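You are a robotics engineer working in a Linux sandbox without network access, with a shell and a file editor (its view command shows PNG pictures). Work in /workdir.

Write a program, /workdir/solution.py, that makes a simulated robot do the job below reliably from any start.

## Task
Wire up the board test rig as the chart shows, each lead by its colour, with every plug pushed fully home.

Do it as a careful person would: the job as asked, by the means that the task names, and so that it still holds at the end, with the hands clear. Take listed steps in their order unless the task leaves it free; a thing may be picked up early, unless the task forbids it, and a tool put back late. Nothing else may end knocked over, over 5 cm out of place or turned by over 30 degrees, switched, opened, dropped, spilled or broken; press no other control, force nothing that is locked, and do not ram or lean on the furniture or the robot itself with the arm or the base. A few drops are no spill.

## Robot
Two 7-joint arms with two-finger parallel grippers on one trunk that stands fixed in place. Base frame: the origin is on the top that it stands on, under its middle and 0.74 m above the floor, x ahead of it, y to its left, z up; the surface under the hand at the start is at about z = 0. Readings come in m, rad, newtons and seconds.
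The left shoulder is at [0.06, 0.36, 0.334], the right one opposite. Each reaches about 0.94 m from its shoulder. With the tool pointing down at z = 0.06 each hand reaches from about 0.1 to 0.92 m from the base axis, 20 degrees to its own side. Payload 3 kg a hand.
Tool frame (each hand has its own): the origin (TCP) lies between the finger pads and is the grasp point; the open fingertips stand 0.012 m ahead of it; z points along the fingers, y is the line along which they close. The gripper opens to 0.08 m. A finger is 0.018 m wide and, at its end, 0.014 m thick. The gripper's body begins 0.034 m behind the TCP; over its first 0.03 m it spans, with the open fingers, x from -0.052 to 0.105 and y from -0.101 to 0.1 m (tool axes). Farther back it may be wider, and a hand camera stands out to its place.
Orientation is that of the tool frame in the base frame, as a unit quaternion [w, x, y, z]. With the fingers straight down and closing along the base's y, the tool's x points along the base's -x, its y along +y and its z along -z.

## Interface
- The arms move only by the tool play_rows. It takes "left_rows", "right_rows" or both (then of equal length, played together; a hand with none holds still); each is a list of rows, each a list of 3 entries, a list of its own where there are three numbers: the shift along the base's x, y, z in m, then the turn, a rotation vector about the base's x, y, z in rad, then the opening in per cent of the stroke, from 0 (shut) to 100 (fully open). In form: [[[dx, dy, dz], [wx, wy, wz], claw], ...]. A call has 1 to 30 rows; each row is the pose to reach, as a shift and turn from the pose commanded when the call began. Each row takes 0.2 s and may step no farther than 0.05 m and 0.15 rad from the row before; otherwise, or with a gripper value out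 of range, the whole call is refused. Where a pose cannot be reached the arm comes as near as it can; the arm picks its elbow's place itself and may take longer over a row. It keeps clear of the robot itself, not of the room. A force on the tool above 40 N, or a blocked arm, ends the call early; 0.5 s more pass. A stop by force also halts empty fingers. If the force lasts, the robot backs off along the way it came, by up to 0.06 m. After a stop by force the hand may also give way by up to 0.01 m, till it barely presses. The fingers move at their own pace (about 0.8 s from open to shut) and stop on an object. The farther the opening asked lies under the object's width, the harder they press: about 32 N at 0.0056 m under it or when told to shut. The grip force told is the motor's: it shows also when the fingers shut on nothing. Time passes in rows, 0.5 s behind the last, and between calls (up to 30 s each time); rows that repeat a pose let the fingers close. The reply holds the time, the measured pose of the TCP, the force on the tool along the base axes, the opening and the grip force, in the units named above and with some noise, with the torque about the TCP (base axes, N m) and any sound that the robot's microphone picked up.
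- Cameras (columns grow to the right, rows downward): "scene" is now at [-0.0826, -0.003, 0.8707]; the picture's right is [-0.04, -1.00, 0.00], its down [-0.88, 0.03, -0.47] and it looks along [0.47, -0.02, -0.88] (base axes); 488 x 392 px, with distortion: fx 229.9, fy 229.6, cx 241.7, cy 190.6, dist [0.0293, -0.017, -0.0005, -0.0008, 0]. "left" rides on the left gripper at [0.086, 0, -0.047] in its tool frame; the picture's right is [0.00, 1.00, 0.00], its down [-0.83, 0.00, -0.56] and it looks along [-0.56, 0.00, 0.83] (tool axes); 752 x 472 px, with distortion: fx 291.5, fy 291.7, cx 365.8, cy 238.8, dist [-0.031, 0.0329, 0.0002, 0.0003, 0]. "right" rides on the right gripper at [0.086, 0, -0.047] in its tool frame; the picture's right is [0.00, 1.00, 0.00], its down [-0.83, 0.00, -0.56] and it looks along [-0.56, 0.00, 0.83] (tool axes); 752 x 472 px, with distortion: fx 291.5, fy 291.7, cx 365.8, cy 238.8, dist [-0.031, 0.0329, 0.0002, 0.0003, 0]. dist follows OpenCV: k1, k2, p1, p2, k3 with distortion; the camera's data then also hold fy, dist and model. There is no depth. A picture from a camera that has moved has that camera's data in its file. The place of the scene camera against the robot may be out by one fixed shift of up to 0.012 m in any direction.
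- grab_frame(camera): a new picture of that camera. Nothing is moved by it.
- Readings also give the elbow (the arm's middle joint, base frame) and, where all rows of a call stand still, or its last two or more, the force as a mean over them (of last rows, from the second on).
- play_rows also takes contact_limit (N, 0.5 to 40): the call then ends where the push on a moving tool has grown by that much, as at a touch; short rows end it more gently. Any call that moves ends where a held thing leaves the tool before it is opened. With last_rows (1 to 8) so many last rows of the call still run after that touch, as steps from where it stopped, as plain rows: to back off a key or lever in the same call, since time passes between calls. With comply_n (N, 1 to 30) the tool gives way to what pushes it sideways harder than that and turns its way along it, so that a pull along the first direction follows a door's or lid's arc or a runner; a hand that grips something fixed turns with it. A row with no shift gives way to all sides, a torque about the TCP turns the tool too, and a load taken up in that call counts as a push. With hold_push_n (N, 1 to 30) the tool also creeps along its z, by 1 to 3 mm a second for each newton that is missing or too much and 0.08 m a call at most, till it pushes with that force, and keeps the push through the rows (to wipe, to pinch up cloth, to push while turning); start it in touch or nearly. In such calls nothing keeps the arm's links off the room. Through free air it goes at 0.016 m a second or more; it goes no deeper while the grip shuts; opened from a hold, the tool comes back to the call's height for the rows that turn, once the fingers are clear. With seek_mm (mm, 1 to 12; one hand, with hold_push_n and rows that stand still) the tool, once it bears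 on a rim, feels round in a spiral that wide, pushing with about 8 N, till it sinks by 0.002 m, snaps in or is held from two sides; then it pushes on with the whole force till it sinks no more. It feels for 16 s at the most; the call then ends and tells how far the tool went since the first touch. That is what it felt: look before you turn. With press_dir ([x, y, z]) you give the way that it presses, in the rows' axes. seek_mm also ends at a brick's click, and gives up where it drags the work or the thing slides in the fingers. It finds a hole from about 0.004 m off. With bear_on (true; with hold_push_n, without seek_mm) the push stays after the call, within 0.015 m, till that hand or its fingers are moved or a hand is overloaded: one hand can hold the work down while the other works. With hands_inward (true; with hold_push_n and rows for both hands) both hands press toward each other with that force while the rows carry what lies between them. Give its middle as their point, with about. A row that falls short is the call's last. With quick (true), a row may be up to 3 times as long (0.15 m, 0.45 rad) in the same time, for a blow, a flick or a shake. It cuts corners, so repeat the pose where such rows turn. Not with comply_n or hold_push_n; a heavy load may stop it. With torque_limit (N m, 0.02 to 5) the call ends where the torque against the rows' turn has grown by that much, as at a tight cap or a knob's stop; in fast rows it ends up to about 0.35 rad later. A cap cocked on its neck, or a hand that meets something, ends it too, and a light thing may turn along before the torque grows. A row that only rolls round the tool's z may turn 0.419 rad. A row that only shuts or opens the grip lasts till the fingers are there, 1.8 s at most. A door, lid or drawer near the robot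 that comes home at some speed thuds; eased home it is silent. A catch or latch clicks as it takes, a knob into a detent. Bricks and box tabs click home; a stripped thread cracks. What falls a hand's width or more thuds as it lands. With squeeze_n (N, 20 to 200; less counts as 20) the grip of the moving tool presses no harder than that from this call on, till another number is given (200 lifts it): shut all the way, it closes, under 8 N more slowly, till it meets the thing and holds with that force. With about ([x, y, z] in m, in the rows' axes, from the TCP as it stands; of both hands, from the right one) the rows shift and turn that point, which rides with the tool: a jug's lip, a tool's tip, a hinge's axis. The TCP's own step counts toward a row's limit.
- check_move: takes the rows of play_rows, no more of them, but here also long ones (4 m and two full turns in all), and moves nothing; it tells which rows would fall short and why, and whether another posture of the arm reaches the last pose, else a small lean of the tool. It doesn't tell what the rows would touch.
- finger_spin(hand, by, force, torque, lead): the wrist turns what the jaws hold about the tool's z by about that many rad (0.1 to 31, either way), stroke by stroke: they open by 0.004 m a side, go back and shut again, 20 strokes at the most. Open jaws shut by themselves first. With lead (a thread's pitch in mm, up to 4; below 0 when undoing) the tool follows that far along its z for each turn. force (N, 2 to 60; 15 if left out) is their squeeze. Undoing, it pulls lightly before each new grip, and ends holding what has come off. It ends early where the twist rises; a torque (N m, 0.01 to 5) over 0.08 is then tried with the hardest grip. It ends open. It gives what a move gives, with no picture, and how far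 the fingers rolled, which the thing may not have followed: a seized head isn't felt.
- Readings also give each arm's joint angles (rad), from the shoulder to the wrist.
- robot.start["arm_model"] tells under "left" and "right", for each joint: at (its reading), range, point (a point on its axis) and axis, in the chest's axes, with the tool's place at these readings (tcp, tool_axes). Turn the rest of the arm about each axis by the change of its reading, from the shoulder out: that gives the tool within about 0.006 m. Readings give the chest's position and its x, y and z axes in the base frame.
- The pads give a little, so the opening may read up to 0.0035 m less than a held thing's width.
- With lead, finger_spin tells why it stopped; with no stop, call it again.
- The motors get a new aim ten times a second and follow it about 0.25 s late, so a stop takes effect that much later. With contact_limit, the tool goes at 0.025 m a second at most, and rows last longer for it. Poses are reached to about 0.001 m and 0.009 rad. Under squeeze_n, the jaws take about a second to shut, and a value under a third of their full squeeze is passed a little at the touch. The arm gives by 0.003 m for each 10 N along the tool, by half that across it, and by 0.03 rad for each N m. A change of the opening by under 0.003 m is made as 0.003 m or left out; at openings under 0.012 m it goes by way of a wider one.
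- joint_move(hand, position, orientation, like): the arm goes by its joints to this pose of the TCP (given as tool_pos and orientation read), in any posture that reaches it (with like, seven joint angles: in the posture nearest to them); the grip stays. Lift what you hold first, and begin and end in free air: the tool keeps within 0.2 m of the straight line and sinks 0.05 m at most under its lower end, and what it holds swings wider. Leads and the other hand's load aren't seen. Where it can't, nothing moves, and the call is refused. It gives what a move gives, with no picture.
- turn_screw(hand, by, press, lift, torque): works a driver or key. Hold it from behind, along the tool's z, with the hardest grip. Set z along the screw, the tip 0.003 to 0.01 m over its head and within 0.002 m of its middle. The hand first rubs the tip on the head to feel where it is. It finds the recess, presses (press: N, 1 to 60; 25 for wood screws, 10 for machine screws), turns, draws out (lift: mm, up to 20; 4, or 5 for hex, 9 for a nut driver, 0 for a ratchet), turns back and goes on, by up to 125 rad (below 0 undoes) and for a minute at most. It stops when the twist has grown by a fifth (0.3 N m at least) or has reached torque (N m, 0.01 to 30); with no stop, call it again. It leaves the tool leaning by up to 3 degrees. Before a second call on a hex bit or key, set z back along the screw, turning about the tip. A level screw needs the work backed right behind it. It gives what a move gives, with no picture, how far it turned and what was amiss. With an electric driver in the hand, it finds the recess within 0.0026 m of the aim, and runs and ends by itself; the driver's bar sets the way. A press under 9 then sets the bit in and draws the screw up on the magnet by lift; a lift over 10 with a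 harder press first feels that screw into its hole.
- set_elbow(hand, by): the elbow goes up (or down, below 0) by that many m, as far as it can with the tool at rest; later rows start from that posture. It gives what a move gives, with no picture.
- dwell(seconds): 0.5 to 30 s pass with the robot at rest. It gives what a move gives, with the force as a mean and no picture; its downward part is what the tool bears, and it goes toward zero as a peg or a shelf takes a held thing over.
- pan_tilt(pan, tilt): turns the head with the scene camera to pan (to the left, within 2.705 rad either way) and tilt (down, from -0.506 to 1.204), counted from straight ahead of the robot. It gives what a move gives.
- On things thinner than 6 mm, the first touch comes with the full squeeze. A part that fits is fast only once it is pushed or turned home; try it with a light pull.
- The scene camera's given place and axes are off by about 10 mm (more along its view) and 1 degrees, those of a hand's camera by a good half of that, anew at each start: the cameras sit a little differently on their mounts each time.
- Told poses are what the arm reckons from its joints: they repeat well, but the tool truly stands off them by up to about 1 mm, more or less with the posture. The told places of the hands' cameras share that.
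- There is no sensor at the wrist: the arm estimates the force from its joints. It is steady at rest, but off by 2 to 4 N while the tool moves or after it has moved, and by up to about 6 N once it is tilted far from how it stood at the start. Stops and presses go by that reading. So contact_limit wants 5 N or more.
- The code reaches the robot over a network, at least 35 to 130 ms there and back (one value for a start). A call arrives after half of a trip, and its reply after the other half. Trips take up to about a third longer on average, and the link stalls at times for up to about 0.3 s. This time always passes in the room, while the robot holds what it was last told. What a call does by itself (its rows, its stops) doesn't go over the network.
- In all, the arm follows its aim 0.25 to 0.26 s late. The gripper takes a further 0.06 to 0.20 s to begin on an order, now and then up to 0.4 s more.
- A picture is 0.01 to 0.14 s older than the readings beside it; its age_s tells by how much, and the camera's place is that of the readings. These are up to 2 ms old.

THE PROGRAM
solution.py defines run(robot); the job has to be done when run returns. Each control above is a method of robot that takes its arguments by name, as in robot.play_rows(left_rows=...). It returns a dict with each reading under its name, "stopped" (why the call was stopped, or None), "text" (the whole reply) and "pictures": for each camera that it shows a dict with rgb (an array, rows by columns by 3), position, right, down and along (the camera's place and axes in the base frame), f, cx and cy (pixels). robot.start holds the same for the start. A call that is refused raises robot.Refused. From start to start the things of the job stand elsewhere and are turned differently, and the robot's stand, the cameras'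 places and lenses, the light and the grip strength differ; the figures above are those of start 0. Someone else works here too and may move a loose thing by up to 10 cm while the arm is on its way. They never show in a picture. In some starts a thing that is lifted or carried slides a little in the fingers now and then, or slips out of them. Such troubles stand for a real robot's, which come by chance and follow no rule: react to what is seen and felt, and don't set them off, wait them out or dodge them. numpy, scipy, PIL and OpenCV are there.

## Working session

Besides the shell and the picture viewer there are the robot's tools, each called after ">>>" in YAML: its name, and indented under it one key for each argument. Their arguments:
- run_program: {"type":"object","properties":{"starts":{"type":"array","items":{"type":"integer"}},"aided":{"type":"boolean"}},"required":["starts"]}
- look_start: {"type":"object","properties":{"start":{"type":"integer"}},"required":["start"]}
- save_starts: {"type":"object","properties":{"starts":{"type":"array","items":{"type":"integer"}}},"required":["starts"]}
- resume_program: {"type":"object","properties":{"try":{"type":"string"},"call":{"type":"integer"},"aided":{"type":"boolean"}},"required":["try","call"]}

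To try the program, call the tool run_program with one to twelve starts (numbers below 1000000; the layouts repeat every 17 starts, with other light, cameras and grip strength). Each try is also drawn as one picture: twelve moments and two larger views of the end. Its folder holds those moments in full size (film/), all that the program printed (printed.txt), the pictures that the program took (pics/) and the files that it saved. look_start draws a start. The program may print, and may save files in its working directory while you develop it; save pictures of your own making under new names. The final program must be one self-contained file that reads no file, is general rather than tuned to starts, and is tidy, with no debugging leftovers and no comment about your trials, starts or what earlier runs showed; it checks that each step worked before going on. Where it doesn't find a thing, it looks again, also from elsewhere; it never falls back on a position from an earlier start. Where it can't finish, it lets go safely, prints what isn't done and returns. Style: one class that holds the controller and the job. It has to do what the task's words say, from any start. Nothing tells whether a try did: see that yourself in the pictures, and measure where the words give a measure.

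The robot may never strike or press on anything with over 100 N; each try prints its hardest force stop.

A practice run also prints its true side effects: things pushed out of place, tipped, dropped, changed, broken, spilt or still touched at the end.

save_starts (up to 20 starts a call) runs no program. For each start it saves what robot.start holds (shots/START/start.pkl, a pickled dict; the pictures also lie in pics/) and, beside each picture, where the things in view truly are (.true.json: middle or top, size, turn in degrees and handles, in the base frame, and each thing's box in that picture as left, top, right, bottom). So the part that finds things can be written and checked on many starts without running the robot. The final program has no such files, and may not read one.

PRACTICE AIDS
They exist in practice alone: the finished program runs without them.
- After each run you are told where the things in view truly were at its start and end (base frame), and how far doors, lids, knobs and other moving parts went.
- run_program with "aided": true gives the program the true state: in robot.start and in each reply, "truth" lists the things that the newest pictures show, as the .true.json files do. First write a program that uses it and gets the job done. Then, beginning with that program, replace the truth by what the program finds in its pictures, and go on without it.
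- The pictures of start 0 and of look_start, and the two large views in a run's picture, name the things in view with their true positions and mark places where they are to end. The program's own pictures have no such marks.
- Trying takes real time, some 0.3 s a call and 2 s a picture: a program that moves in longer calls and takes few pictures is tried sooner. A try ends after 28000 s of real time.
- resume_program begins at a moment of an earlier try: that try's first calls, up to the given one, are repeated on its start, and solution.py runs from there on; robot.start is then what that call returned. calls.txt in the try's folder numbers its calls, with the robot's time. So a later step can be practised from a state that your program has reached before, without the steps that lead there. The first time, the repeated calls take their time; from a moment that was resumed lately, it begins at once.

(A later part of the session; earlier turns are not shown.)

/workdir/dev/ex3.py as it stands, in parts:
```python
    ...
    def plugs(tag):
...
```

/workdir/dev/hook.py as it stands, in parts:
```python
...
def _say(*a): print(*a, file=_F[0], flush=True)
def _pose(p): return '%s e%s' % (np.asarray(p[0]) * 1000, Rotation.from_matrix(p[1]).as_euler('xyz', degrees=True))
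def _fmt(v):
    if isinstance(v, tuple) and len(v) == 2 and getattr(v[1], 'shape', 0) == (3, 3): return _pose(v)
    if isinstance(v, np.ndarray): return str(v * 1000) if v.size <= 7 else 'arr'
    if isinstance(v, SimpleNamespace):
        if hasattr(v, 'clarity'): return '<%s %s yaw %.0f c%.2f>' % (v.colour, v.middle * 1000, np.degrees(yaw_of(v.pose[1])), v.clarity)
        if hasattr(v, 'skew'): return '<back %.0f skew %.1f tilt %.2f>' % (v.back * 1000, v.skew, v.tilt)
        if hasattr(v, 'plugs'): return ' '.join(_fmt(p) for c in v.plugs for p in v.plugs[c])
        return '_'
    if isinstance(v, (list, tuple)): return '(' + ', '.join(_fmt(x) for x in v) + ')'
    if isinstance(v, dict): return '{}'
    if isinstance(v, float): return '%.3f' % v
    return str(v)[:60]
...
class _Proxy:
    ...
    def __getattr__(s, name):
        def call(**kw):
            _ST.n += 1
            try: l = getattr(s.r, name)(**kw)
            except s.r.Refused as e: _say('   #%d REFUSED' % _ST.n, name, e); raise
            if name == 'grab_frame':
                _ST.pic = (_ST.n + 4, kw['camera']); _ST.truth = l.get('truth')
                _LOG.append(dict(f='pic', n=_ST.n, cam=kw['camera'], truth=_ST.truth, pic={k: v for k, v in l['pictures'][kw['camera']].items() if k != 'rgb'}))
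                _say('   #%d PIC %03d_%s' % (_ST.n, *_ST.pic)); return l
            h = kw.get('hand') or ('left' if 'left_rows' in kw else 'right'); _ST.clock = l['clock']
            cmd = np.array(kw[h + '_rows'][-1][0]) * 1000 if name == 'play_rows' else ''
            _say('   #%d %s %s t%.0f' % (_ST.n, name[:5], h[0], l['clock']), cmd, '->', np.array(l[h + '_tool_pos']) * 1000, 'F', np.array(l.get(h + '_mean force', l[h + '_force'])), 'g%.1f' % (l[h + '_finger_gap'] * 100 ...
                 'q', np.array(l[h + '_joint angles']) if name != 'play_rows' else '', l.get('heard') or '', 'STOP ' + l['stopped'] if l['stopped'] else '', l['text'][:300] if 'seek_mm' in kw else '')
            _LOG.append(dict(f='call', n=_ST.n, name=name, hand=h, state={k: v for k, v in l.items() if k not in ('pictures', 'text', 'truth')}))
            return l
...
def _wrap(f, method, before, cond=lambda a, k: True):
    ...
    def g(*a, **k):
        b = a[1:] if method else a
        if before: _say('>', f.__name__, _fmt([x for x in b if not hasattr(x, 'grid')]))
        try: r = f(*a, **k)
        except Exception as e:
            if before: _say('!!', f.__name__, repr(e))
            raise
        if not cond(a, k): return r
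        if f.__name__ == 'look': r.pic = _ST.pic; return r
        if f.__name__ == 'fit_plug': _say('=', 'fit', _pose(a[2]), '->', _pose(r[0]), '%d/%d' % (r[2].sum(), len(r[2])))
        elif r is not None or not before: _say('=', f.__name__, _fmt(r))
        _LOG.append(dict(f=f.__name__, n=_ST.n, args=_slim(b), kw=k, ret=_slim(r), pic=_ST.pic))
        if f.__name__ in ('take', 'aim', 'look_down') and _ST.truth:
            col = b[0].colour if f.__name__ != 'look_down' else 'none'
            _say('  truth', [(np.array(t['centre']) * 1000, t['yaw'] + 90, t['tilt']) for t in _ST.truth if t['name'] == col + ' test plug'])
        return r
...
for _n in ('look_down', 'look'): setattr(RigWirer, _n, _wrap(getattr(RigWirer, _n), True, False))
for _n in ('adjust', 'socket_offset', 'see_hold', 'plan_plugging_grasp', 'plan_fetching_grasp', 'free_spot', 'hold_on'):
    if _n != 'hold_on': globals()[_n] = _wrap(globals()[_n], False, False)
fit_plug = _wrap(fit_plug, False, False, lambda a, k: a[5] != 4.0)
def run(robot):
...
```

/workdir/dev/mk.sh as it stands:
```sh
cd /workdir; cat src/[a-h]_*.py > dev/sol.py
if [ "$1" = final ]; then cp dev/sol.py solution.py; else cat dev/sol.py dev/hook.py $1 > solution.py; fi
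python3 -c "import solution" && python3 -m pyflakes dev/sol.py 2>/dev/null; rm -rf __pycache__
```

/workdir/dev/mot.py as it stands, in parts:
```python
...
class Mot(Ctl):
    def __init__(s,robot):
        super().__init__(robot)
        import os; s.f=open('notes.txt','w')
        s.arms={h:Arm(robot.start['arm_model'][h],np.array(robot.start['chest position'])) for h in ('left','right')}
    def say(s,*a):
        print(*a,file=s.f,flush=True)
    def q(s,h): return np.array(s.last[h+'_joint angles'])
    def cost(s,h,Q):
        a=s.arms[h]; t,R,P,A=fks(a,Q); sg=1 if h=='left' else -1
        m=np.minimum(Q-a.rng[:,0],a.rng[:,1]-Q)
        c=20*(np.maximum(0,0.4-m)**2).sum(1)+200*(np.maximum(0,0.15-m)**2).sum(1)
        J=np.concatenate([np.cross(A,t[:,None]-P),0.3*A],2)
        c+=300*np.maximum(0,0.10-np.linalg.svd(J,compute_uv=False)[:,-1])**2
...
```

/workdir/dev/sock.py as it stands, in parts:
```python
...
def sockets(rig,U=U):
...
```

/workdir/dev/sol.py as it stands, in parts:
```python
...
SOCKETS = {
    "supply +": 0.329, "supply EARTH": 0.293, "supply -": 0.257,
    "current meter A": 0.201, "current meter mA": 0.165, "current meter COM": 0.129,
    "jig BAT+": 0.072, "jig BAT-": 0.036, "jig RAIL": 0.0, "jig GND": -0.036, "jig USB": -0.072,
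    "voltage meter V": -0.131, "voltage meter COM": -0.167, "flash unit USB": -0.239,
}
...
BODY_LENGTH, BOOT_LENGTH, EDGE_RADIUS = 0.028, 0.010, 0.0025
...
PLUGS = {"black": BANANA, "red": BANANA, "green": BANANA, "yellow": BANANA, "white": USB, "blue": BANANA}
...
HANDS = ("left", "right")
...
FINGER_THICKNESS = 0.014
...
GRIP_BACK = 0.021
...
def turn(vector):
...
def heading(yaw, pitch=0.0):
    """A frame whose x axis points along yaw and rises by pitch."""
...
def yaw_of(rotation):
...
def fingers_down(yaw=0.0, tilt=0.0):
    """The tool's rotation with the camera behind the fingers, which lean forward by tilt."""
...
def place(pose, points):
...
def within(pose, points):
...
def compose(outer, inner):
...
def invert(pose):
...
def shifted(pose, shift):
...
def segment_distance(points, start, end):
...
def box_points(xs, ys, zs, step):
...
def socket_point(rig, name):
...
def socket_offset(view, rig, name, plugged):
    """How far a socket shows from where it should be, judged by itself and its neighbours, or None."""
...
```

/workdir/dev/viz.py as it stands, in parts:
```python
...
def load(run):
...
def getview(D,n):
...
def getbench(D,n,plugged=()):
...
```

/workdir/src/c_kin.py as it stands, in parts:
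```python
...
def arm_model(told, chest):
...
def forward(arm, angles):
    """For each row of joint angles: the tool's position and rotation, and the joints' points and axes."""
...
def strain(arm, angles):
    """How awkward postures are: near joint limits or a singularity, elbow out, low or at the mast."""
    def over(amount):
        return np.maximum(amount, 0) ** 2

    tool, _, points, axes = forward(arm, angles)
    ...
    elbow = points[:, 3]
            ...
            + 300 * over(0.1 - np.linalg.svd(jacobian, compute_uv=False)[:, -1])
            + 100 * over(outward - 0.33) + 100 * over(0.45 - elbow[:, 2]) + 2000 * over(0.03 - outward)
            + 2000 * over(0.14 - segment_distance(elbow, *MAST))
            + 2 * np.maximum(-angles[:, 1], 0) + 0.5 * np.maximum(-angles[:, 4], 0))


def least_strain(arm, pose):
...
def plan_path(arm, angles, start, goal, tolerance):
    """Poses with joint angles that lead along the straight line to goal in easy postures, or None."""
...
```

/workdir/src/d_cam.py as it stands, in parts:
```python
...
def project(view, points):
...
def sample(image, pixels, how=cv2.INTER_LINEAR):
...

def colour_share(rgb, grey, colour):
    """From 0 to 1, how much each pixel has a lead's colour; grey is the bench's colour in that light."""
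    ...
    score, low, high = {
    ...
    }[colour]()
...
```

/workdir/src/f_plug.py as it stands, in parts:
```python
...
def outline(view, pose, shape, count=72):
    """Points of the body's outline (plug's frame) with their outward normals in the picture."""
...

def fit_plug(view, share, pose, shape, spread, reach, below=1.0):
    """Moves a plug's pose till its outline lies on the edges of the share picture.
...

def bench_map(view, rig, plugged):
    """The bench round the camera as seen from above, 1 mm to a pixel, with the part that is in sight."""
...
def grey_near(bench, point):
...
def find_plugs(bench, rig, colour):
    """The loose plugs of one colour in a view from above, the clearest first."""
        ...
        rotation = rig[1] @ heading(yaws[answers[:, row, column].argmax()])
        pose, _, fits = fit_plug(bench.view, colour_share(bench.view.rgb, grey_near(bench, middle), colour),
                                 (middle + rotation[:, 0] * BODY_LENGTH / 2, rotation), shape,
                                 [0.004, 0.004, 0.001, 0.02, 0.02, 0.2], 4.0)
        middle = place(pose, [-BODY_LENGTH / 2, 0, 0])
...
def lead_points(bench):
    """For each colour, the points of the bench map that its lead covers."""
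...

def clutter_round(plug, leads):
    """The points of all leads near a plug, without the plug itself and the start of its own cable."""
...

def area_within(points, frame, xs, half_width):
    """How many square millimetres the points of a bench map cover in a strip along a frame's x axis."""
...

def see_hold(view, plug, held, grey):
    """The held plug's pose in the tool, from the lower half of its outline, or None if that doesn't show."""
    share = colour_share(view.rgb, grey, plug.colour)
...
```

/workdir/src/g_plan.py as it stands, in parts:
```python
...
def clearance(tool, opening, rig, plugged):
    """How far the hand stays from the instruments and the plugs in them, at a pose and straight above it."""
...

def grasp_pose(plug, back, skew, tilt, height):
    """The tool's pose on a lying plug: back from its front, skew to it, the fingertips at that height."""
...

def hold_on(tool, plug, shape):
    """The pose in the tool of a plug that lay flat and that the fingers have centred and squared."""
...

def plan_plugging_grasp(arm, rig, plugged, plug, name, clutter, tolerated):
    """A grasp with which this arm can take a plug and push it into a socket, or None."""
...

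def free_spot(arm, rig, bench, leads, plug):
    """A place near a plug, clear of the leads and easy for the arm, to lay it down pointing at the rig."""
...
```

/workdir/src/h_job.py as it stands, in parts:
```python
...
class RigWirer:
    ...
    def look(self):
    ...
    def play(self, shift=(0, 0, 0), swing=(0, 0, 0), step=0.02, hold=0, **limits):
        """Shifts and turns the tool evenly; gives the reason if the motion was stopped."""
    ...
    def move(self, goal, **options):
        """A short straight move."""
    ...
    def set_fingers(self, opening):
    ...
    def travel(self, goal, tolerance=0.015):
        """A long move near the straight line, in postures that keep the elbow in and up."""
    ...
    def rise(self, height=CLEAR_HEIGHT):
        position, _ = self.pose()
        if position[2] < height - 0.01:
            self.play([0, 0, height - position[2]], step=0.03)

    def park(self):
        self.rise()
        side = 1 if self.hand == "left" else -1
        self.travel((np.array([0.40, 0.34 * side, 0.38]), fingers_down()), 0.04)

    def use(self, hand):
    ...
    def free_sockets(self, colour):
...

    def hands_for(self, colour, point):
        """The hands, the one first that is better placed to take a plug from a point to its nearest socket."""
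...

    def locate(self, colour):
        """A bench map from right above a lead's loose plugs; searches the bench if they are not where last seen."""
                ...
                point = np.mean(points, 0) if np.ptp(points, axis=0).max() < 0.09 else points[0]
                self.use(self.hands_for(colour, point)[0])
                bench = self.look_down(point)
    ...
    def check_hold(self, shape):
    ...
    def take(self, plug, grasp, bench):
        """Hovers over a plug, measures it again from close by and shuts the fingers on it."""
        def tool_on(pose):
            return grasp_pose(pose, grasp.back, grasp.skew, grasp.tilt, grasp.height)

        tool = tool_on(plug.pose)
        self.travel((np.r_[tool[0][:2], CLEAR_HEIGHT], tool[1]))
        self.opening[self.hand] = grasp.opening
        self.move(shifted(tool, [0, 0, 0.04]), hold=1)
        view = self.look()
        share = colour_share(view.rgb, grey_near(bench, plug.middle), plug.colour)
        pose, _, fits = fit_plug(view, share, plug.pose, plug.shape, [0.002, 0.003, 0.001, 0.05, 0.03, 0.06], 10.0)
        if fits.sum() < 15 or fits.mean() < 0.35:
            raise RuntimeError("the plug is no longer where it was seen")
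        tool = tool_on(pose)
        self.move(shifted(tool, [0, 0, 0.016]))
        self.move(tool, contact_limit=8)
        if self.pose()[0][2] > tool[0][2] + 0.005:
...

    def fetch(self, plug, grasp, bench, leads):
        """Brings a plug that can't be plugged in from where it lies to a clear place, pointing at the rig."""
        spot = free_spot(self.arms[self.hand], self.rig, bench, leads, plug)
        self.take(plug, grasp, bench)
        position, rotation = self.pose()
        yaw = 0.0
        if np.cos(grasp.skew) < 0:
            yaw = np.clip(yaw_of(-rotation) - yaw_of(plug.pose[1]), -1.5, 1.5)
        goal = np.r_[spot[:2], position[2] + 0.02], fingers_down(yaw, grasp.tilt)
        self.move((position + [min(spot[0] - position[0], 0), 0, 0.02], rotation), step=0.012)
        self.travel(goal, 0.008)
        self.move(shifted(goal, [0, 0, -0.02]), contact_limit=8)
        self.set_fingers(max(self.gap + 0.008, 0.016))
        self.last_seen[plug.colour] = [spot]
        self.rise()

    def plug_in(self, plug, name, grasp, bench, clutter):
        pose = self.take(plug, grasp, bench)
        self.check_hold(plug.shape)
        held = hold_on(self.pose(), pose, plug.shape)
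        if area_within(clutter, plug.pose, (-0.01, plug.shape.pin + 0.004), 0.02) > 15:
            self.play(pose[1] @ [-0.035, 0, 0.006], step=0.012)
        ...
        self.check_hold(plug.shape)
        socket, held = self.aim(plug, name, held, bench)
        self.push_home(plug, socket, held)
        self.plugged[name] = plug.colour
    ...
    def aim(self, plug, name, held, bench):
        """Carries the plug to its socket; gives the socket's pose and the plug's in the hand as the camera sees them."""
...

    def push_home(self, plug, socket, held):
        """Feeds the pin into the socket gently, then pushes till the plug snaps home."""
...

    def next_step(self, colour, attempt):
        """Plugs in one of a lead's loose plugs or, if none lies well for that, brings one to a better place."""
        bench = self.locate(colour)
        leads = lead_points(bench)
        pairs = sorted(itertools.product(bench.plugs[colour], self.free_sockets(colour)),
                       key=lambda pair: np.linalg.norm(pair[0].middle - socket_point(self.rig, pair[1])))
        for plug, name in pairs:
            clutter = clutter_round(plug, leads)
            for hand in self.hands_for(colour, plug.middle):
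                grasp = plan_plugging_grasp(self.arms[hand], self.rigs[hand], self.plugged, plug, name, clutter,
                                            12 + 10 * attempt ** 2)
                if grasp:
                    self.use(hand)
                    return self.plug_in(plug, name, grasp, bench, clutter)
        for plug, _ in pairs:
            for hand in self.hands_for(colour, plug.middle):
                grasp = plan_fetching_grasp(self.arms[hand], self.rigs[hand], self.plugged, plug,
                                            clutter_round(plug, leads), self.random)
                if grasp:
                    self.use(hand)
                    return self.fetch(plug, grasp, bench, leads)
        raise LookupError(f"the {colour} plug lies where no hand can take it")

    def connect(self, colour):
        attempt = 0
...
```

View /tmp/m.png

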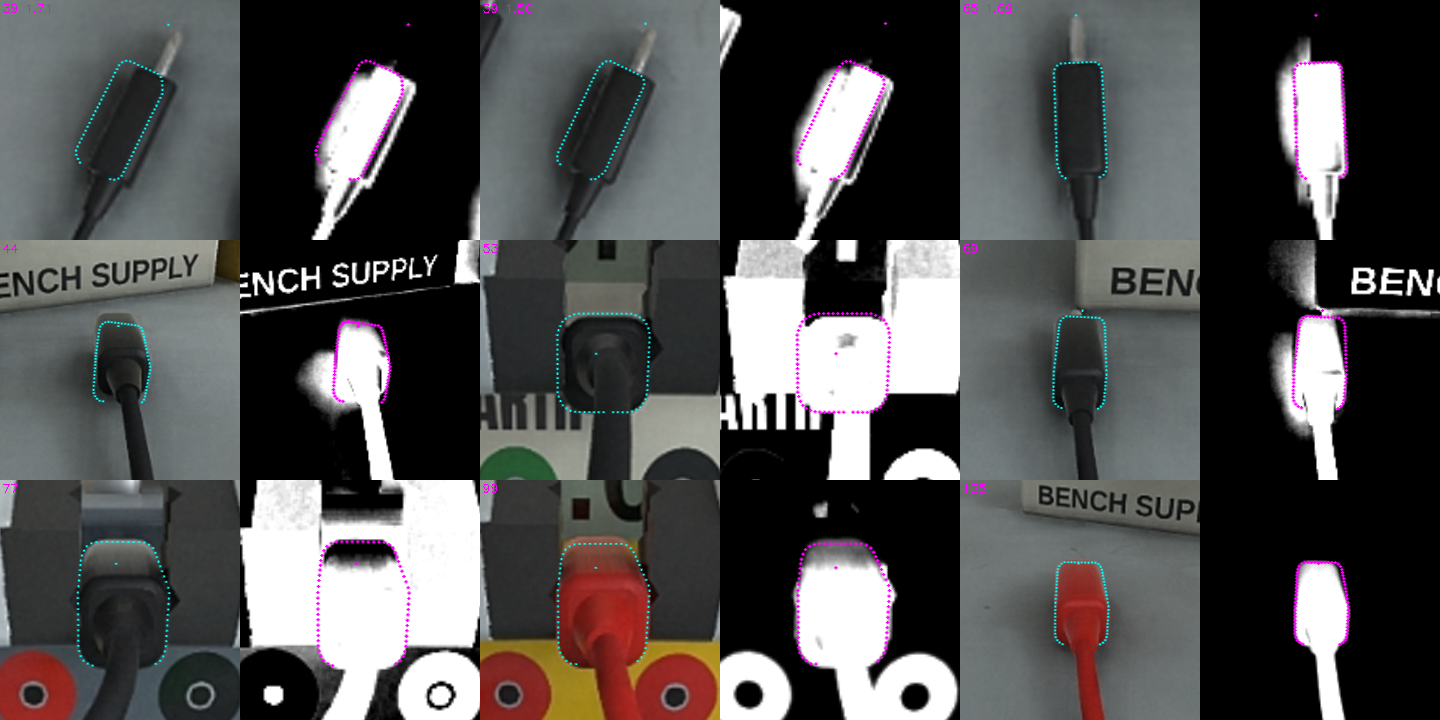

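```bash
cd /workdir/src && python3 - <<'EOF'
def sub(p,*pairs):
    s=open(p).read()
    for a,b in pairs:
        assert s.count(a)==1,(p,a,s.count(a)); s=s.replace(a,b)
    open(p,'w').write(s)
def between(p,a,b,new):
    s=open(p).read(); i=s.index(a); j=s.index(b,i) if b else len(s); open(p,'w').write(s[:i]+new+s[j:])
open('/workdir/dev/ed.py','w').write('''import os
os.chdir('/workdir/src')
def sub(p,*pairs):
    s=open(p).read()
    for a,b in pairs:
        assert s.count(a)==1,(p,a,s.count(a)); s=s.replace(a,b)
    open(p,'w').write(s)
def between(p,a,b,new):
    s=open(p).read(); i=s.index(a); j=s.index(b,i) if b else len(s); open(p,'w').write(s[:i]+new+s[j:])
''')
between('d_cam.py','def colour_share',None,'''def colour_share(rgb, grey, colour, shades=False):
    """From 0 to 1, how much each pixel has a lead's colour; grey is the bench's colour in that light.

    With shades, black and white get a longer scale, on which a plug's edge shows against its shadow.
    """
    r, g, b = np.moveaxis(np.log((rgb + 4.0) / (grey + 4.0)), -1, 0)
    if colour == "black":
        score, scale = -np.maximum(np.maximum(r, g), b), (0.2, 1.2) if shades else (0.4, 0.8)
    elif colour == "white":
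        score, scale = np.minimum(np.minimum(r, g), b), (-0.3, 0.4) if shades else (0.05, 0.35)
    elif colour == "yellow":
        score, scale = np.minimum(r, g) - b, (0.35, 0.95)
    elif colour == "red":
        score, scale = r - np.maximum(g, b), (0.3, 0.9)
    elif colour == "green":
        score, scale = g - np.maximum(r, b), (0.12, 0.42)
    else:
        score, scale = b - np.maximum(r, g), (0.18, 0.56)
    return np.interp(score, scale, (0, 1)).astype(np.float32)

''')
between('f_plug.py','def fit_plug','def bench_map','''def edge_drops(share, pixels, normals, span):
    """How steeply the share falls outward at offsets of up to span pixels from each outline point."""
    offsets = np.arange(-span - 1, span + 1.01, 0.25)
    profiles = sample(share, pixels[:, None] + offsets[:, None] * normals[:, None])
    return offsets[4:-4], profiles[:, :-8] - profiles[:, 8:]


def fit_plug(view, grey, colour, pose, spread, reach):
    """Moves a plug's pose till its outline lies on the edges in a picture.

    spread is how far the pose may be off along and about the plug's axes, and reach how many
    pixels off the plug is looked for. Gives the pose and which points of the outline fit.
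    """
    def moved(step):
        pivot = np.array([-BODY_LENGTH / 2, 0, 0])
        rotation = turn(step[3:] * spread[3:])
        return compose(pose, (pivot + step[:3] * spread[:3] - rotation @ pivot, rotation))

    share = colour_share(view.rgb, grey, colour, shades=True)
    step, spread = np.zeros(6), np.asarray(spread, float)
    for span in (None, 3.0, 2.0, 1.5):
        points, normals = outline(view, moved(step), PLUGS[colour])
        if len(points) < 10:
            return pose, np.zeros(1, bool)
        pixels, rows = project(view, place(moved(step), points)), np.arange(len(points))
        offsets, drops = edge_drops(share, pixels, normals, span or reach)
        if span is None:
            shifts = box_points((-reach, reach), (-reach, reach), (0, 0), 0.5)[::2, :2]
            shifts = shifts[np.linalg.norm(shifts, axis=1) < reach]
            columns = np.round(4 * (shifts @ normals.T + reach)).astype(int)
            support = np.sqrt(np.maximum(drops - 0.04, 0))[rows, columns].sum(1)
            edges, found = pixels + shifts[support.argmax()], rows >= 0
        else:
            best = np.argmax(drops * np.exp(-0.5 * (offsets / span) ** 2), axis=1)
            weights = np.maximum(drops, 0) ** 2 * (np.abs(offsets - offsets[best, None]) < 1.3) + 1e-9
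            edges = pixels + normals * (weights @ offsets / weights.sum(1))[:, None]
            found = drops[rows, best] > 0.17

        def misfit(trial):
            return np.sum((project(view, place(moved(trial), points)) - edges) * normals, axis=1)

        def residuals(trial):
            error = misfit(trial)[found] / ((span or reach) / 2.5)
            return np.r_[np.sign(error) * np.sqrt(np.log1p(error ** 2)), trial]

        step = least_squares(residuals, step, max_nfev=8).x
    return moved(step), found & (np.abs(misfit(step)) < 1.0)


''')
sub('f_plug.py',('''        pose, _, fits = fit_plug(bench.view, colour_share(bench.view.rgb, grey_near(bench, middle), colour),
                                 (middle + rotation[:, 0] * BODY_LENGTH / 2, rotation), shape,
                                 [0.004, 0.004, 0.001, 0.02, 0.02, 0.2], 4.0)''','''        pose, fits = fit_plug(bench.view, grey_near(bench, middle), colour,
                              (middle + rotation[:, 0] * BODY_LENGTH / 2, rotation),
                              [0.004, 0.004, 0.001, 0.02, 0.02, 0.2], 5.0)'''))
between('f_plug.py','def clutter_round','def area_within','''def follow_cable(plug, points):
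    """Frames 1 cm apart along a plug's axis and on along its cable, each facing the way to the plug's pin."""
    frames = [(place(plug.pose, [-back, 0, 0]), heading(yaw_of(plug.pose[1]))) for back in (0.014, 0.024, 0.034)]
    hidden = 0
    while len(frames) < 14 and hidden < 2:
        x, y, _ = within(frames[-1], points).T
        ahead = (np.abs(np.hypot(x, y) - 0.01) < 0.002) & (np.abs(y) < -0.7 * x)
        hidden = 0 if ahead.sum() > 4 else hidden + 1
        rotation = frames[-1][1] @ heading(0 if hidden else np.median(np.arctan(y[ahead] / x[ahead])))
        frames.append((frames[-1][0] - 0.01 * rotation[:, 0], rotation))
    return frames[:len(frames) - hidden]


def clutter_round(plug, leads):
    """The points of all leads near a plug, without the plug itself, its shadow and its own cable."""
    shape, cable = plug.shape, follow_cable(plug, leads[plug.colour])
    clutter = []
    for colour, points in leads.items():
        points = points[np.linalg.norm(points - plug.middle, axis=1) < 0.2]
        x, y, _ = within(plug.pose, points).T
        beside = (x > -BODY_LENGTH - BOOT_LENGTH) & (x < 0.003) & (np.abs(y) < shape.half_width + 0.003)
        own = (x > -0.002) & (x < shape.pin + 0.003) & (np.abs(y) < shape.half_width) & (colour == "white")
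        if colour == "black":
            own |= beside & (np.abs(y) > shape.half_width - 0.001)
        if colour == plug.colour:
            own |= beside
            for (start, _), (end, _) in zip(cable, cable[1:]):
                own |= segment_distance(points[:, :2], start[:2], end[:2]) < 0.005
        clutter.append(points[~own])
    return np.vstack(clutter), cable


''')
between('f_plug.py','\ndef see_hold',None,'')
between('g_plan.py','def grasp_pose','def hold_on','''def grasp_pose(plug, grasp):
    """The tool's pose for a grasp on a lying plug or its cable."""
    point = place(plug, grasp.point)
    point[2] = grasp.height + 0.012 * np.cos(grasp.tilt) + 0.009 * np.sin(grasp.tilt)
    return point, fingers_down(yaw_of(plug[1]) + grasp.yaw, grasp.tilt)


def finger_clutter(clutter, tool, opening):
    """The area of cable that lies under or between the open fingers."""
    frame = tool[0], heading(yaw_of(-tool[1]))
    return area_within(clutter, frame, (-0.012, 0.014), opening / 2 + FINGER_THICKNESS)


''')
between('g_plan.py','def plan_plugging_grasp','def free_spot','''def plan_plugging_grasp(arm, rig, plugged, plug, name, tolerated):
    """A grasp with which this arm can take a plug and push it into a socket, or None."""
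    options = []
    for tilt in np.arange(0.25, 0.56, 0.025):
        grasp = SimpleNamespace(point=np.array([-GRIP_BACK, 0, 0]), yaw=0.0, tilt=tilt, height=0.0012,
                                opening=2 * plug.shape.half_width + 0.009)
        tool = grasp_pose(plug.pose, grasp)
        home = compose((socket_point(rig, name), rig[1]), invert(hold_on(tool, plug.pose, plug.shape)))
        if (clearance(home, grasp.opening, rig, []) > 0.002 and clearance(tool, grasp.opening, rig, plugged) > 0.005
                and finger_clutter(plug.clutter, tool, grasp.opening) <= tolerated):
            effort = max(least_strain(arm, pose) for pose in (tool, shifted(tool, [0, 0, 0.11]), home))
            options.append((effort + 3 * tilt, grasp))
    cost, grasp = min(options, key=lambda option: option[0], default=(np.inf, None))
    return grasp if cost < 6 else None


def plan_fetching_grasp(arm, rig, plugged, plug, random):
    """The best grasp anywhere on a plug or its cable, to bring it to a better place, or None."""
    options = []
    for index, frame in enumerate(plug.cable):
        point, rotation = compose(invert(plug.pose), frame)
        on_body = index < 2
        width = 2 * plug.shape.half_width if on_body else 0.008
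        for skew, about, tilt in itertools.product(np.arange(-0.9, 0.91, 0.3), (0, np.pi), (0.0, 0.2, 0.4)):
            grasp = SimpleNamespace(point=point, yaw=yaw_of(rotation) + skew + about, tilt=tilt,
                                    height=0.003 if index < 3 else 0.0005, on_body=on_body, frame=frame,
                                    opening=(width + 0.018 * abs(np.sin(skew))) / np.cos(skew) + 0.008)
            tool = grasp_pose(plug.pose, grasp)
            if abs(yaw_of(-tool[1])) < 1.9 and clearance(tool, grasp.opening, rig, plugged) > 0.004:
                cost = (finger_clutter(plug.clutter, tool, grasp.opening + 0.004) / 8 + 4 * np.sin(skew) ** 2 + tilt
                        + (0 if on_body else 1 + 0.2 * index) + about / 3 + random.uniform(0, 0.5))
                options.append((cost, tool, grasp))
    options = sorted(options, key=lambda option: option[0])[:40]
    costs = [cost + max(least_strain(arm, shifted(tool, [0, 0, up])) for up in (0, 0.11)) for cost, tool, _ in options]
    return options[np.argmin(costs)][2] if options and min(costs) < 40 else None


def pair_up(plugs, sockets):
    """Pairs of a plug and a socket's name, the best first: a lead's two ends are not to cross."""
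    def across(plug, name):
        return sockets[name][1] - plug.middle[1]

    pairs = list(itertools.product(plugs, sockets))
    if len(plugs) == len(sockets) == 2:
        right, left = zip(sorted(plugs, key=lambda plug: plug.middle[1]), sorted(sockets, key=SOCKETS.get))
        pairs = [pair for pair, outward in ((right, -1), (left, 1)) if outward * across(*pair) > -0.02] or [right, left]
    return sorted(pairs, key=lambda pair: abs(across(*pair)))


''')
sub('c_kin.py',('''100 * over(outward - 0.33) + 100 * over(0.45 - elbow[:, 2]) + 2000 * over(0.03 - outward)''','''3000 * over(outward - 0.35) + 100 * over(0.45 - elbow[:, 2]) + 2000 * over(0.03 - outward)'''),
 ('''+ 2 * np.maximum(-angles[:, 1], 0) + 0.5''','''+ 3 * over(1.2 - angles[:, 0]) + 0.5'''))
sub('h_job.py',
 ('''        self.rise()
        side = 1 if self.hand == "left" else -1
        self.travel((np.array([0.40, 0.34 * side, 0.38]), fingers_down()), 0.04)''','''        self.rise()
        side = 1 if self.hand == "left" else -1
        self.travel((np.array([0.46, 0.35 * side, 0.34]), fingers_down(0, -0.3)), 0.04)'''),
 ('''        position, _ = self.pose()
        if position[2] < height - 0.01:
            self.play([0, 0, height - position[2]], step=0.03)
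''','''        """Takes the hand straight up, and frees the open fingers of a cable that holds them back."""
        for _ in range(4):
            up = height - self.pose()[0][2]
            if up < 0.01 or not self.play([0, 0, up], step=0.006, contact_limit=10) or self.opening[self.hand] == 0:
                return
            self.shed_cable()

    def shed_cable(self):
        """A cable hangs on the ledge of a pad: the fingers open wide and give way to the side it pulls to."""
        position, rotation = self.pose()
        side = rotation[:, 1] * np.sign(self.force @ rotation[:, 1])
        self.play([0, 0, np.clip(0.065 - position[2], -0.02, 0)])
        self.opening[self.hand] = 0.07
        self.play(0.04 * side, step=0.008, contact_limit=10)
'''),
 ('''        def tool_on(pose):
            return grasp_pose(pose, grasp.back, grasp.skew, grasp.tilt, grasp.height)

        tool = tool_on(plug.pose)
''','''        tool = grasp_pose(plug.pose, grasp)
'''),
 ('''        view = self.look()
        share = colour_share(view.rgb, grey_near(bench, plug.middle), plug.colour)
        pose, _, fits = fit_plug(view, share, plug.pose, plug.shape, [0.002, 0.003, 0.001, 0.05, 0.03, 0.06], 10.0)
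''','''        pose, fits = fit_plug(self.look(), grey_near(bench, plug.middle), plug.colour, plug.pose,
                              [0.002, 0.003, 0.001, 0.05, 0.03, 0.06], 10.0)
'''),
 ('tool = tool_on(pose)','tool = grasp_pose(pose, grasp)'),
 ('''        self.move(shifted(tool, [0, 0, 0.016]))
        self.move(tool, contact_limit=8)''','''        self.move(shifted(tool, [0, 0, 0.022]))
        self.move(tool, step=0.003, contact_limit=7)'''),
 ('def plug_in(self, plug, name, grasp, bench, clutter):','def plug_in(self, plug, name, grasp, bench):'),
 ('area_within(clutter, plug.pose','area_within(plug.clutter, plug.pose'),
 ('''        socket, held = self.aim(plug, name, held, bench)
        self.push_home(plug, socket, held)''','''        self.push_home(plug, self.aim(plug, name, held), held)'''),
)
between('h_job.py','    def fetch','    def plug_in','''    def fetch(self, plug, grasp, bench, leads):
        """Brings a plug that can't be plugged in from where it lies to a clear place, pointing at the rig."""
        self.take(plug, grasp, bench)
        position, rotation = self.pose()
        if grasp.on_body:
            spot = free_spot(self.arms[self.hand], self.rig, bench, leads, plug)
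            yaw = np.clip(yaw_of(-rotation) - yaw_of(plug.pose[1]), -1.5, 1.5) if np.cos(grasp.yaw) < 0 else 0.0
            self.play([min(spot[0] - position[0], 0), 0, 0.016], step=0.005, contact_limit=10)
            self.travel((np.r_[spot[:2], position[2] + 0.016], fingers_down(yaw, grasp.tilt)), 0.008)
        else:
            pull = -grasp.frame[1][:, 0] - self.rig[1][:, 0]
            pull *= 0.05 / max(np.linalg.norm(pull), 0.5)
            spot = plug.middle + pull
            self.play(pull + [0, 0, 0.008], step=0.005, contact_limit=10)
        self.play([0, 0, position[2] + 0.002 - self.pose()[0][2]], step=0.003, contact_limit=7)
        self.set_fingers(max(self.gap + 0.008, 0.016))
        self.last_seen[plug.colour] = [spot]
        self.rise()

''')
between('h_job.py','    def aim','    def push_home','''    def aim(self, plug, name, held):
        """Carries the plug to its socket and looks past it; gives the socket's pose as the camera sees it."""
        socket = socket_point(self.rig, name), self.rig[1]
        side = np.sign(within(socket, self.pose()[0])[1]) or 1.0

        def tool_at(back, aside, up):
            return compose(socket, compose((np.array([-plug.shape.pin - back, aside, up]), np.eye(3)), invert(held)))

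        self.travel(tool_at(0.035, 0.018 * side, 0.05), 0.012)
        for aside in (0.018, -0.018, 0.0):
            self.move(tool_at(0.012, aside * side, 0.028), hold=1)
            self.check_hold(plug.shape)
            offset = socket_offset(self.look(), self.rig, name, self.plugged)
            if offset is not None:
                return shifted(socket, offset)
        return socket

''')
between('h_job.py','    def next_step','    def connect','''    def next_step(self, colour, attempt):
        """Plugs in one of a lead's loose plugs or, if none lies well for that, brings one to a better place."""
        bench = self.locate(colour)
        leads = lead_points(bench)
        for plug in bench.plugs[colour]:
            plug.clutter, plug.cable = clutter_round(plug, leads)
        pairs = pair_up(bench.plugs[colour], {name: socket_point(self.rig, name) for name in self.free_sockets(colour)})
        for plug, name in pairs:
            for hand in self.hands_for(plug.middle, [name]):
                grasp = plan_plugging_grasp(self.arms[hand], self.rigs[hand], self.plugged, plug, name,
                                            10 + 3 * attempt ** 2)
                if grasp:
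                    self.use(hand)
                    return self.plug_in(plug, name, grasp, bench)
        for plug, name in pairs:
            for hand in self.hands_for(plug.middle, [name]):
                grasp = plan_fetching_grasp(self.arms[hand], self.rigs[hand], self.plugged, plug, self.random)
                if grasp:
                    self.use(hand)
                    return self.fetch(plug, grasp, bench, leads)
        raise LookupError(f"the {colour} plug lies where no hand can take it")

''')
between('h_job.py','    def hands_for','    def locate','''    def hands_for(self, point, names):
        """The hands, the one first that is better placed to take a plug from a point to these sockets."""
        middle = (point[1] + np.mean([socket_point(self.rig, name)[1] for name in names])) / 2
        return HANDS if middle > (-0.03 if self.hand == "left" else 0.03) else HANDS[::-1]

''')
sub('h_job.py',('self.use(self.hands_for(colour, point)[0])','self.use(self.hands_for(point, self.free_sockets(colour))[0])'))
sub('../dev/hook.py',("'<back %.0f skew %.1f tilt %.2f>' % (v.back * 1000, v.skew, v.tilt)","'<at %s yaw %.1f tilt %.2f>' % (v.point[:2] * 1000, v.yaw, v.tilt)"),("hasattr(v, 'skew')","hasattr(v, 'tilt')"),
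 ("_say('=', 'fit', _pose(a[2]), '->', _pose(r[0]), '%d/%d' % (r[2].sum(), len(r[2])))","_say('=', 'fit', _pose(a[3]), '->', _pose(r[0]), '%d/%d' % (r[1].sum(), len(r[1])))"),("a[5] != 4.0","a[5] != 5.0"),("'see_hold', ",""),
 ("_say('   #%d PIC %03d_%s' % (_ST.n, *_ST.pic))","_say('   #%d PIC' % _ST.n)"),("if f.__name__ in ('take', 'aim', 'look_down') and","if f.__name__ in ('take', 'aim') and"),("'STOP ' + l['stopped'] if","'STOP ' + l['stopped'][:130] if"))
EOF
cd /workdir; sh dev/mk.sh; cat > /tmp/t6.py <<'EOF'
import sys; sys.path.insert(0,'/workdir/dev')
from viz import *
D=load('006_start0'); ims=[]
for n in (39,65,88,117):
    b,rig=getbench(D,n,['supply -','jig BAT-'] if n>80 else []); leads=lead_points(b)
    c='black' if n<80 else 'red'
    for p in find_plugs(b,rig,c)[:2]:
        p.clutter,p.cable=clutter_round(p,leads)
        g=plan_fetching_grasp(arm_model(pickle.load(open('/workdir/shots/0/start.pkl','rb'))['arm_model']['left'],np.array([0,0,.334])),rig,[],p,np.random.default_rng(0))
        print(n,place(p.pose,[-0.012,0,0])*1000,np.degrees(yaw_of(p.pose[1])).round(),p.clarity,len(p.cable),g.point*1000,g.yaw,finger_clutter(p.clutter,grasp_pose(p.pose,g),g.opening))
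for l in D['log']:
    if l['f']=='fit_plug' and l['n'] in (44,69,92,120,135):
        v=getview(D,l['n']); c='black' if l['n']<80 else 'red'
        p,f=fit_plug(v,b.tint,c,l['args'][2],[0.002, 0.003, 0.001, 0.05, 0.03, 0.06],10.0); print(l['n'],place(p,[-0.012,0,0])*1000,Rotation.from_matrix(p[1]).as_euler('xyz',degrees=True),f.sum(),len(f))
S=pickle.load(open('/workdir/shots/0/start.pkl','rb'))
def tool(st,h): return np.array(st[h+'_tool_pos']),Rotation.from_quat(np.roll(st[h+'_orientation'],-1)).as_matrix()
for h,sg in (('left',1),('right',-1)):
    arm=arm_model(S['arm_model'][h],np.array(S['chest position'])); q=np.array(S[h+'_joint angles']); p=tool(S,h)
    for g in [([0.46,0.35,0.34],0,-0.3),([0.37,0.08,0.15],0,0.5),([0.38,0.0,0.1],0.3,0.4),([0.38,0.12,0.1],-0.3,0.4),([0.36,0.18,0.24],0,-0.35),([0.46,0.35,0.34],0,-0.3),([0.44,0.32,0.15],0,-0.35),([0.40,0.30,0.135],-0.43,0.53),([0.40,0.25,0.1],0,0.53),([0.30,0.20,0.135],0.5,0.3),([0.45,-0.15,0.1],0,0.3)]:
        g=(np.array(g[0])*[1,sg,1],fingers_down(g[1]*sg,g[2])); P=plan_path(arm,q,p,g,0.025); q=P[-1][1]; p=g
        print(h,len(P),q,'strain %.1f'%strain(arm,q[None])[0],'elbow',forward(arm,q[None])[2][0,3]*100)
EOF
python3 /tmp/t6.py
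```

```text
39 [412.4 297.9   6.4] -23.0 1.7926815060468821 14 [-24.   0.  -0.] -4.137042325536116e-05 0
39 [429.7 337.3   6.2] -24.0 1.7442881382428683 14 [-14.  -0.   0.] 1.6772050434919436e-06 0
65 [430.3 331.4   5.2] 4.0 1.9666298031806946 14 [-14.   0.   0.] 1.906221241270982e-06 0
65 [462.2 224.4   6.7] 3.0 1.2703208061364981 14 [-53.8   3.   -0. ] -0.1378752695708565 0
88 [408.6 179.1   5.8] 33.0 1.949945746935331 14 [-24.   0.   0.] -0.3000498336595292 0
88 [386.5 215.3   6.6] 31.0 1.7171481774403499 14 [-74.   -0.2  -0.3] -0.004945404854281153 0
117 [402.8 234.3   6.2] 23.0 1.6621681378437922 14 [-64.   -1.2  -0.1] 0.06225617239430232 0
117 [465.8 180.1   7.5] 3.0 1.561463696223039 14 [-73.9  -1.5   0.2] 0.13213329613145916 0
44 [412.3 294.3   5.9] [ -0.9  -1.1 -25.2] 41 62
69 [430.7 330.6   2.8] [2.5 0.7 3.4] 47 63
92 [410.  178.8   5.4] [-0.7 -1.9 32.2] 63 63
120 [403.2 233.5   6.2] [-8.1 -2.4 23.8] 61 65
135 [376.2 257.3   5.5] [-0.  -0.7 26.5] 51 61
left 1 [ 0.1 -0.3 -0.1  2.3 -0.   1.4  0. ] strain 4.5 elbow [ 5.7 36.8 66. ]
left 2 [ 1.  -0.1 -0.3  2.7 -1.4  0.3  2. ] strain 3.8 elbow [11.4 32.2 65.4]
left 2 [ 1.9  0.4 -1.   2.5 -0.1  0.2  1.4] strain 0.1 elbow [ 5.7 16.9 59.9]
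left 2 [ 2.4  1.  -1.3  2.7  1.9  0.6 -0.8] strain 0.2 elbow [-8.7 11.9 49.9]
left 2 [ 2.3  0.9 -1.9  2.5  0.9  1.6 -0.2] strain 0.0 elbow [-3.3 12.5 54.1]
left 1 [ 1.8  0.7 -2.   2.3  0.5  1.6 -0.5] strain 0.0 elbow [ 8.3 16.6 59.5]
left 1 [ 1.6  0.8 -1.5  2.5  0.8  1.3 -0.6] strain 0.0 elbow [12.5 12.3 54.8]
left 2 [ 2.3  0.4 -1.9  2.9  2.1  0.4 -1.9] strain 2.2 elbow [ 5.2 23.8 63.7]
left 1 [ 2.   0.6 -1.2  2.7  2.5  0.2 -1.6] strain 0.2 elbow [ 5.4 15.5 58.8]
left 2 [ 1.5  0.1 -0.6  2.6  2.5 -0.4 -1.1] strain 2.4 elbow [10.9 26.  64.1]
left 2 [ 2.   1.1 -1.1  1.9  1.   0.7  0.4] strain 0.0 elbow [ 1.   6.1 45.4]
right 3 [ 2.1  0.5 -2.2  2.3  0.3  1.5 -0.3] strain 0.0 elbow [  6.5 -23.7  63.6]
right 2 [ 2.6  0.9 -1.4  2.7  1.4  0.4 -0. ] strain 0.7 elbow [-12.2 -15.4  51.1]
right 1 [ 2.3  0.9 -1.2  2.5  1.1  0.5  0.6] strain 0.0 elbow [ -7.1 -11.   49.8]
right 1 [ 2.4  1.  -1.3  2.7  1.9  0.6 -0.8] strain 0.2 elbow [ -8.7 -11.9  49.8]
right 2 [ 2.3  0.9 -1.9  2.5  0.9  1.6 -0.2] strain 0.0 elbow [ -3.3 -12.5  54.1]
right 1 [ 1.8  0.7 -2.   2.3  0.5  1.6 -0.5] strain 0.0 elbow [  8.3 -16.6  59.6]
right 1 [ 1.6  0.8 -1.5  2.5  0.8  1.3 -0.6] strain 0.0 elbow [ 12.5 -12.3  54.9]
right 2 [ 2.3  0.4 -1.9  2.9  2.1  0.4 -1.9] strain 2.2 elbow [  5.2 -23.7  63.7]
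right 1 [ 2.   0.5 -1.2  2.7  2.5  0.2 -1.6] strain 0.2 elbow [  5.7 -15.7  59. ]
right 2 [ 1.5  0.1 -0.6  2.6  2.5 -0.4 -1.1] strain 2.4 elbow [ 10.9 -26.   64.1]
right 2 [ 2.   1.1 -1.1  1.9  1.   0.7  0.4] strain 0.0 elbow [ 1.1 -6.  45.5]
```

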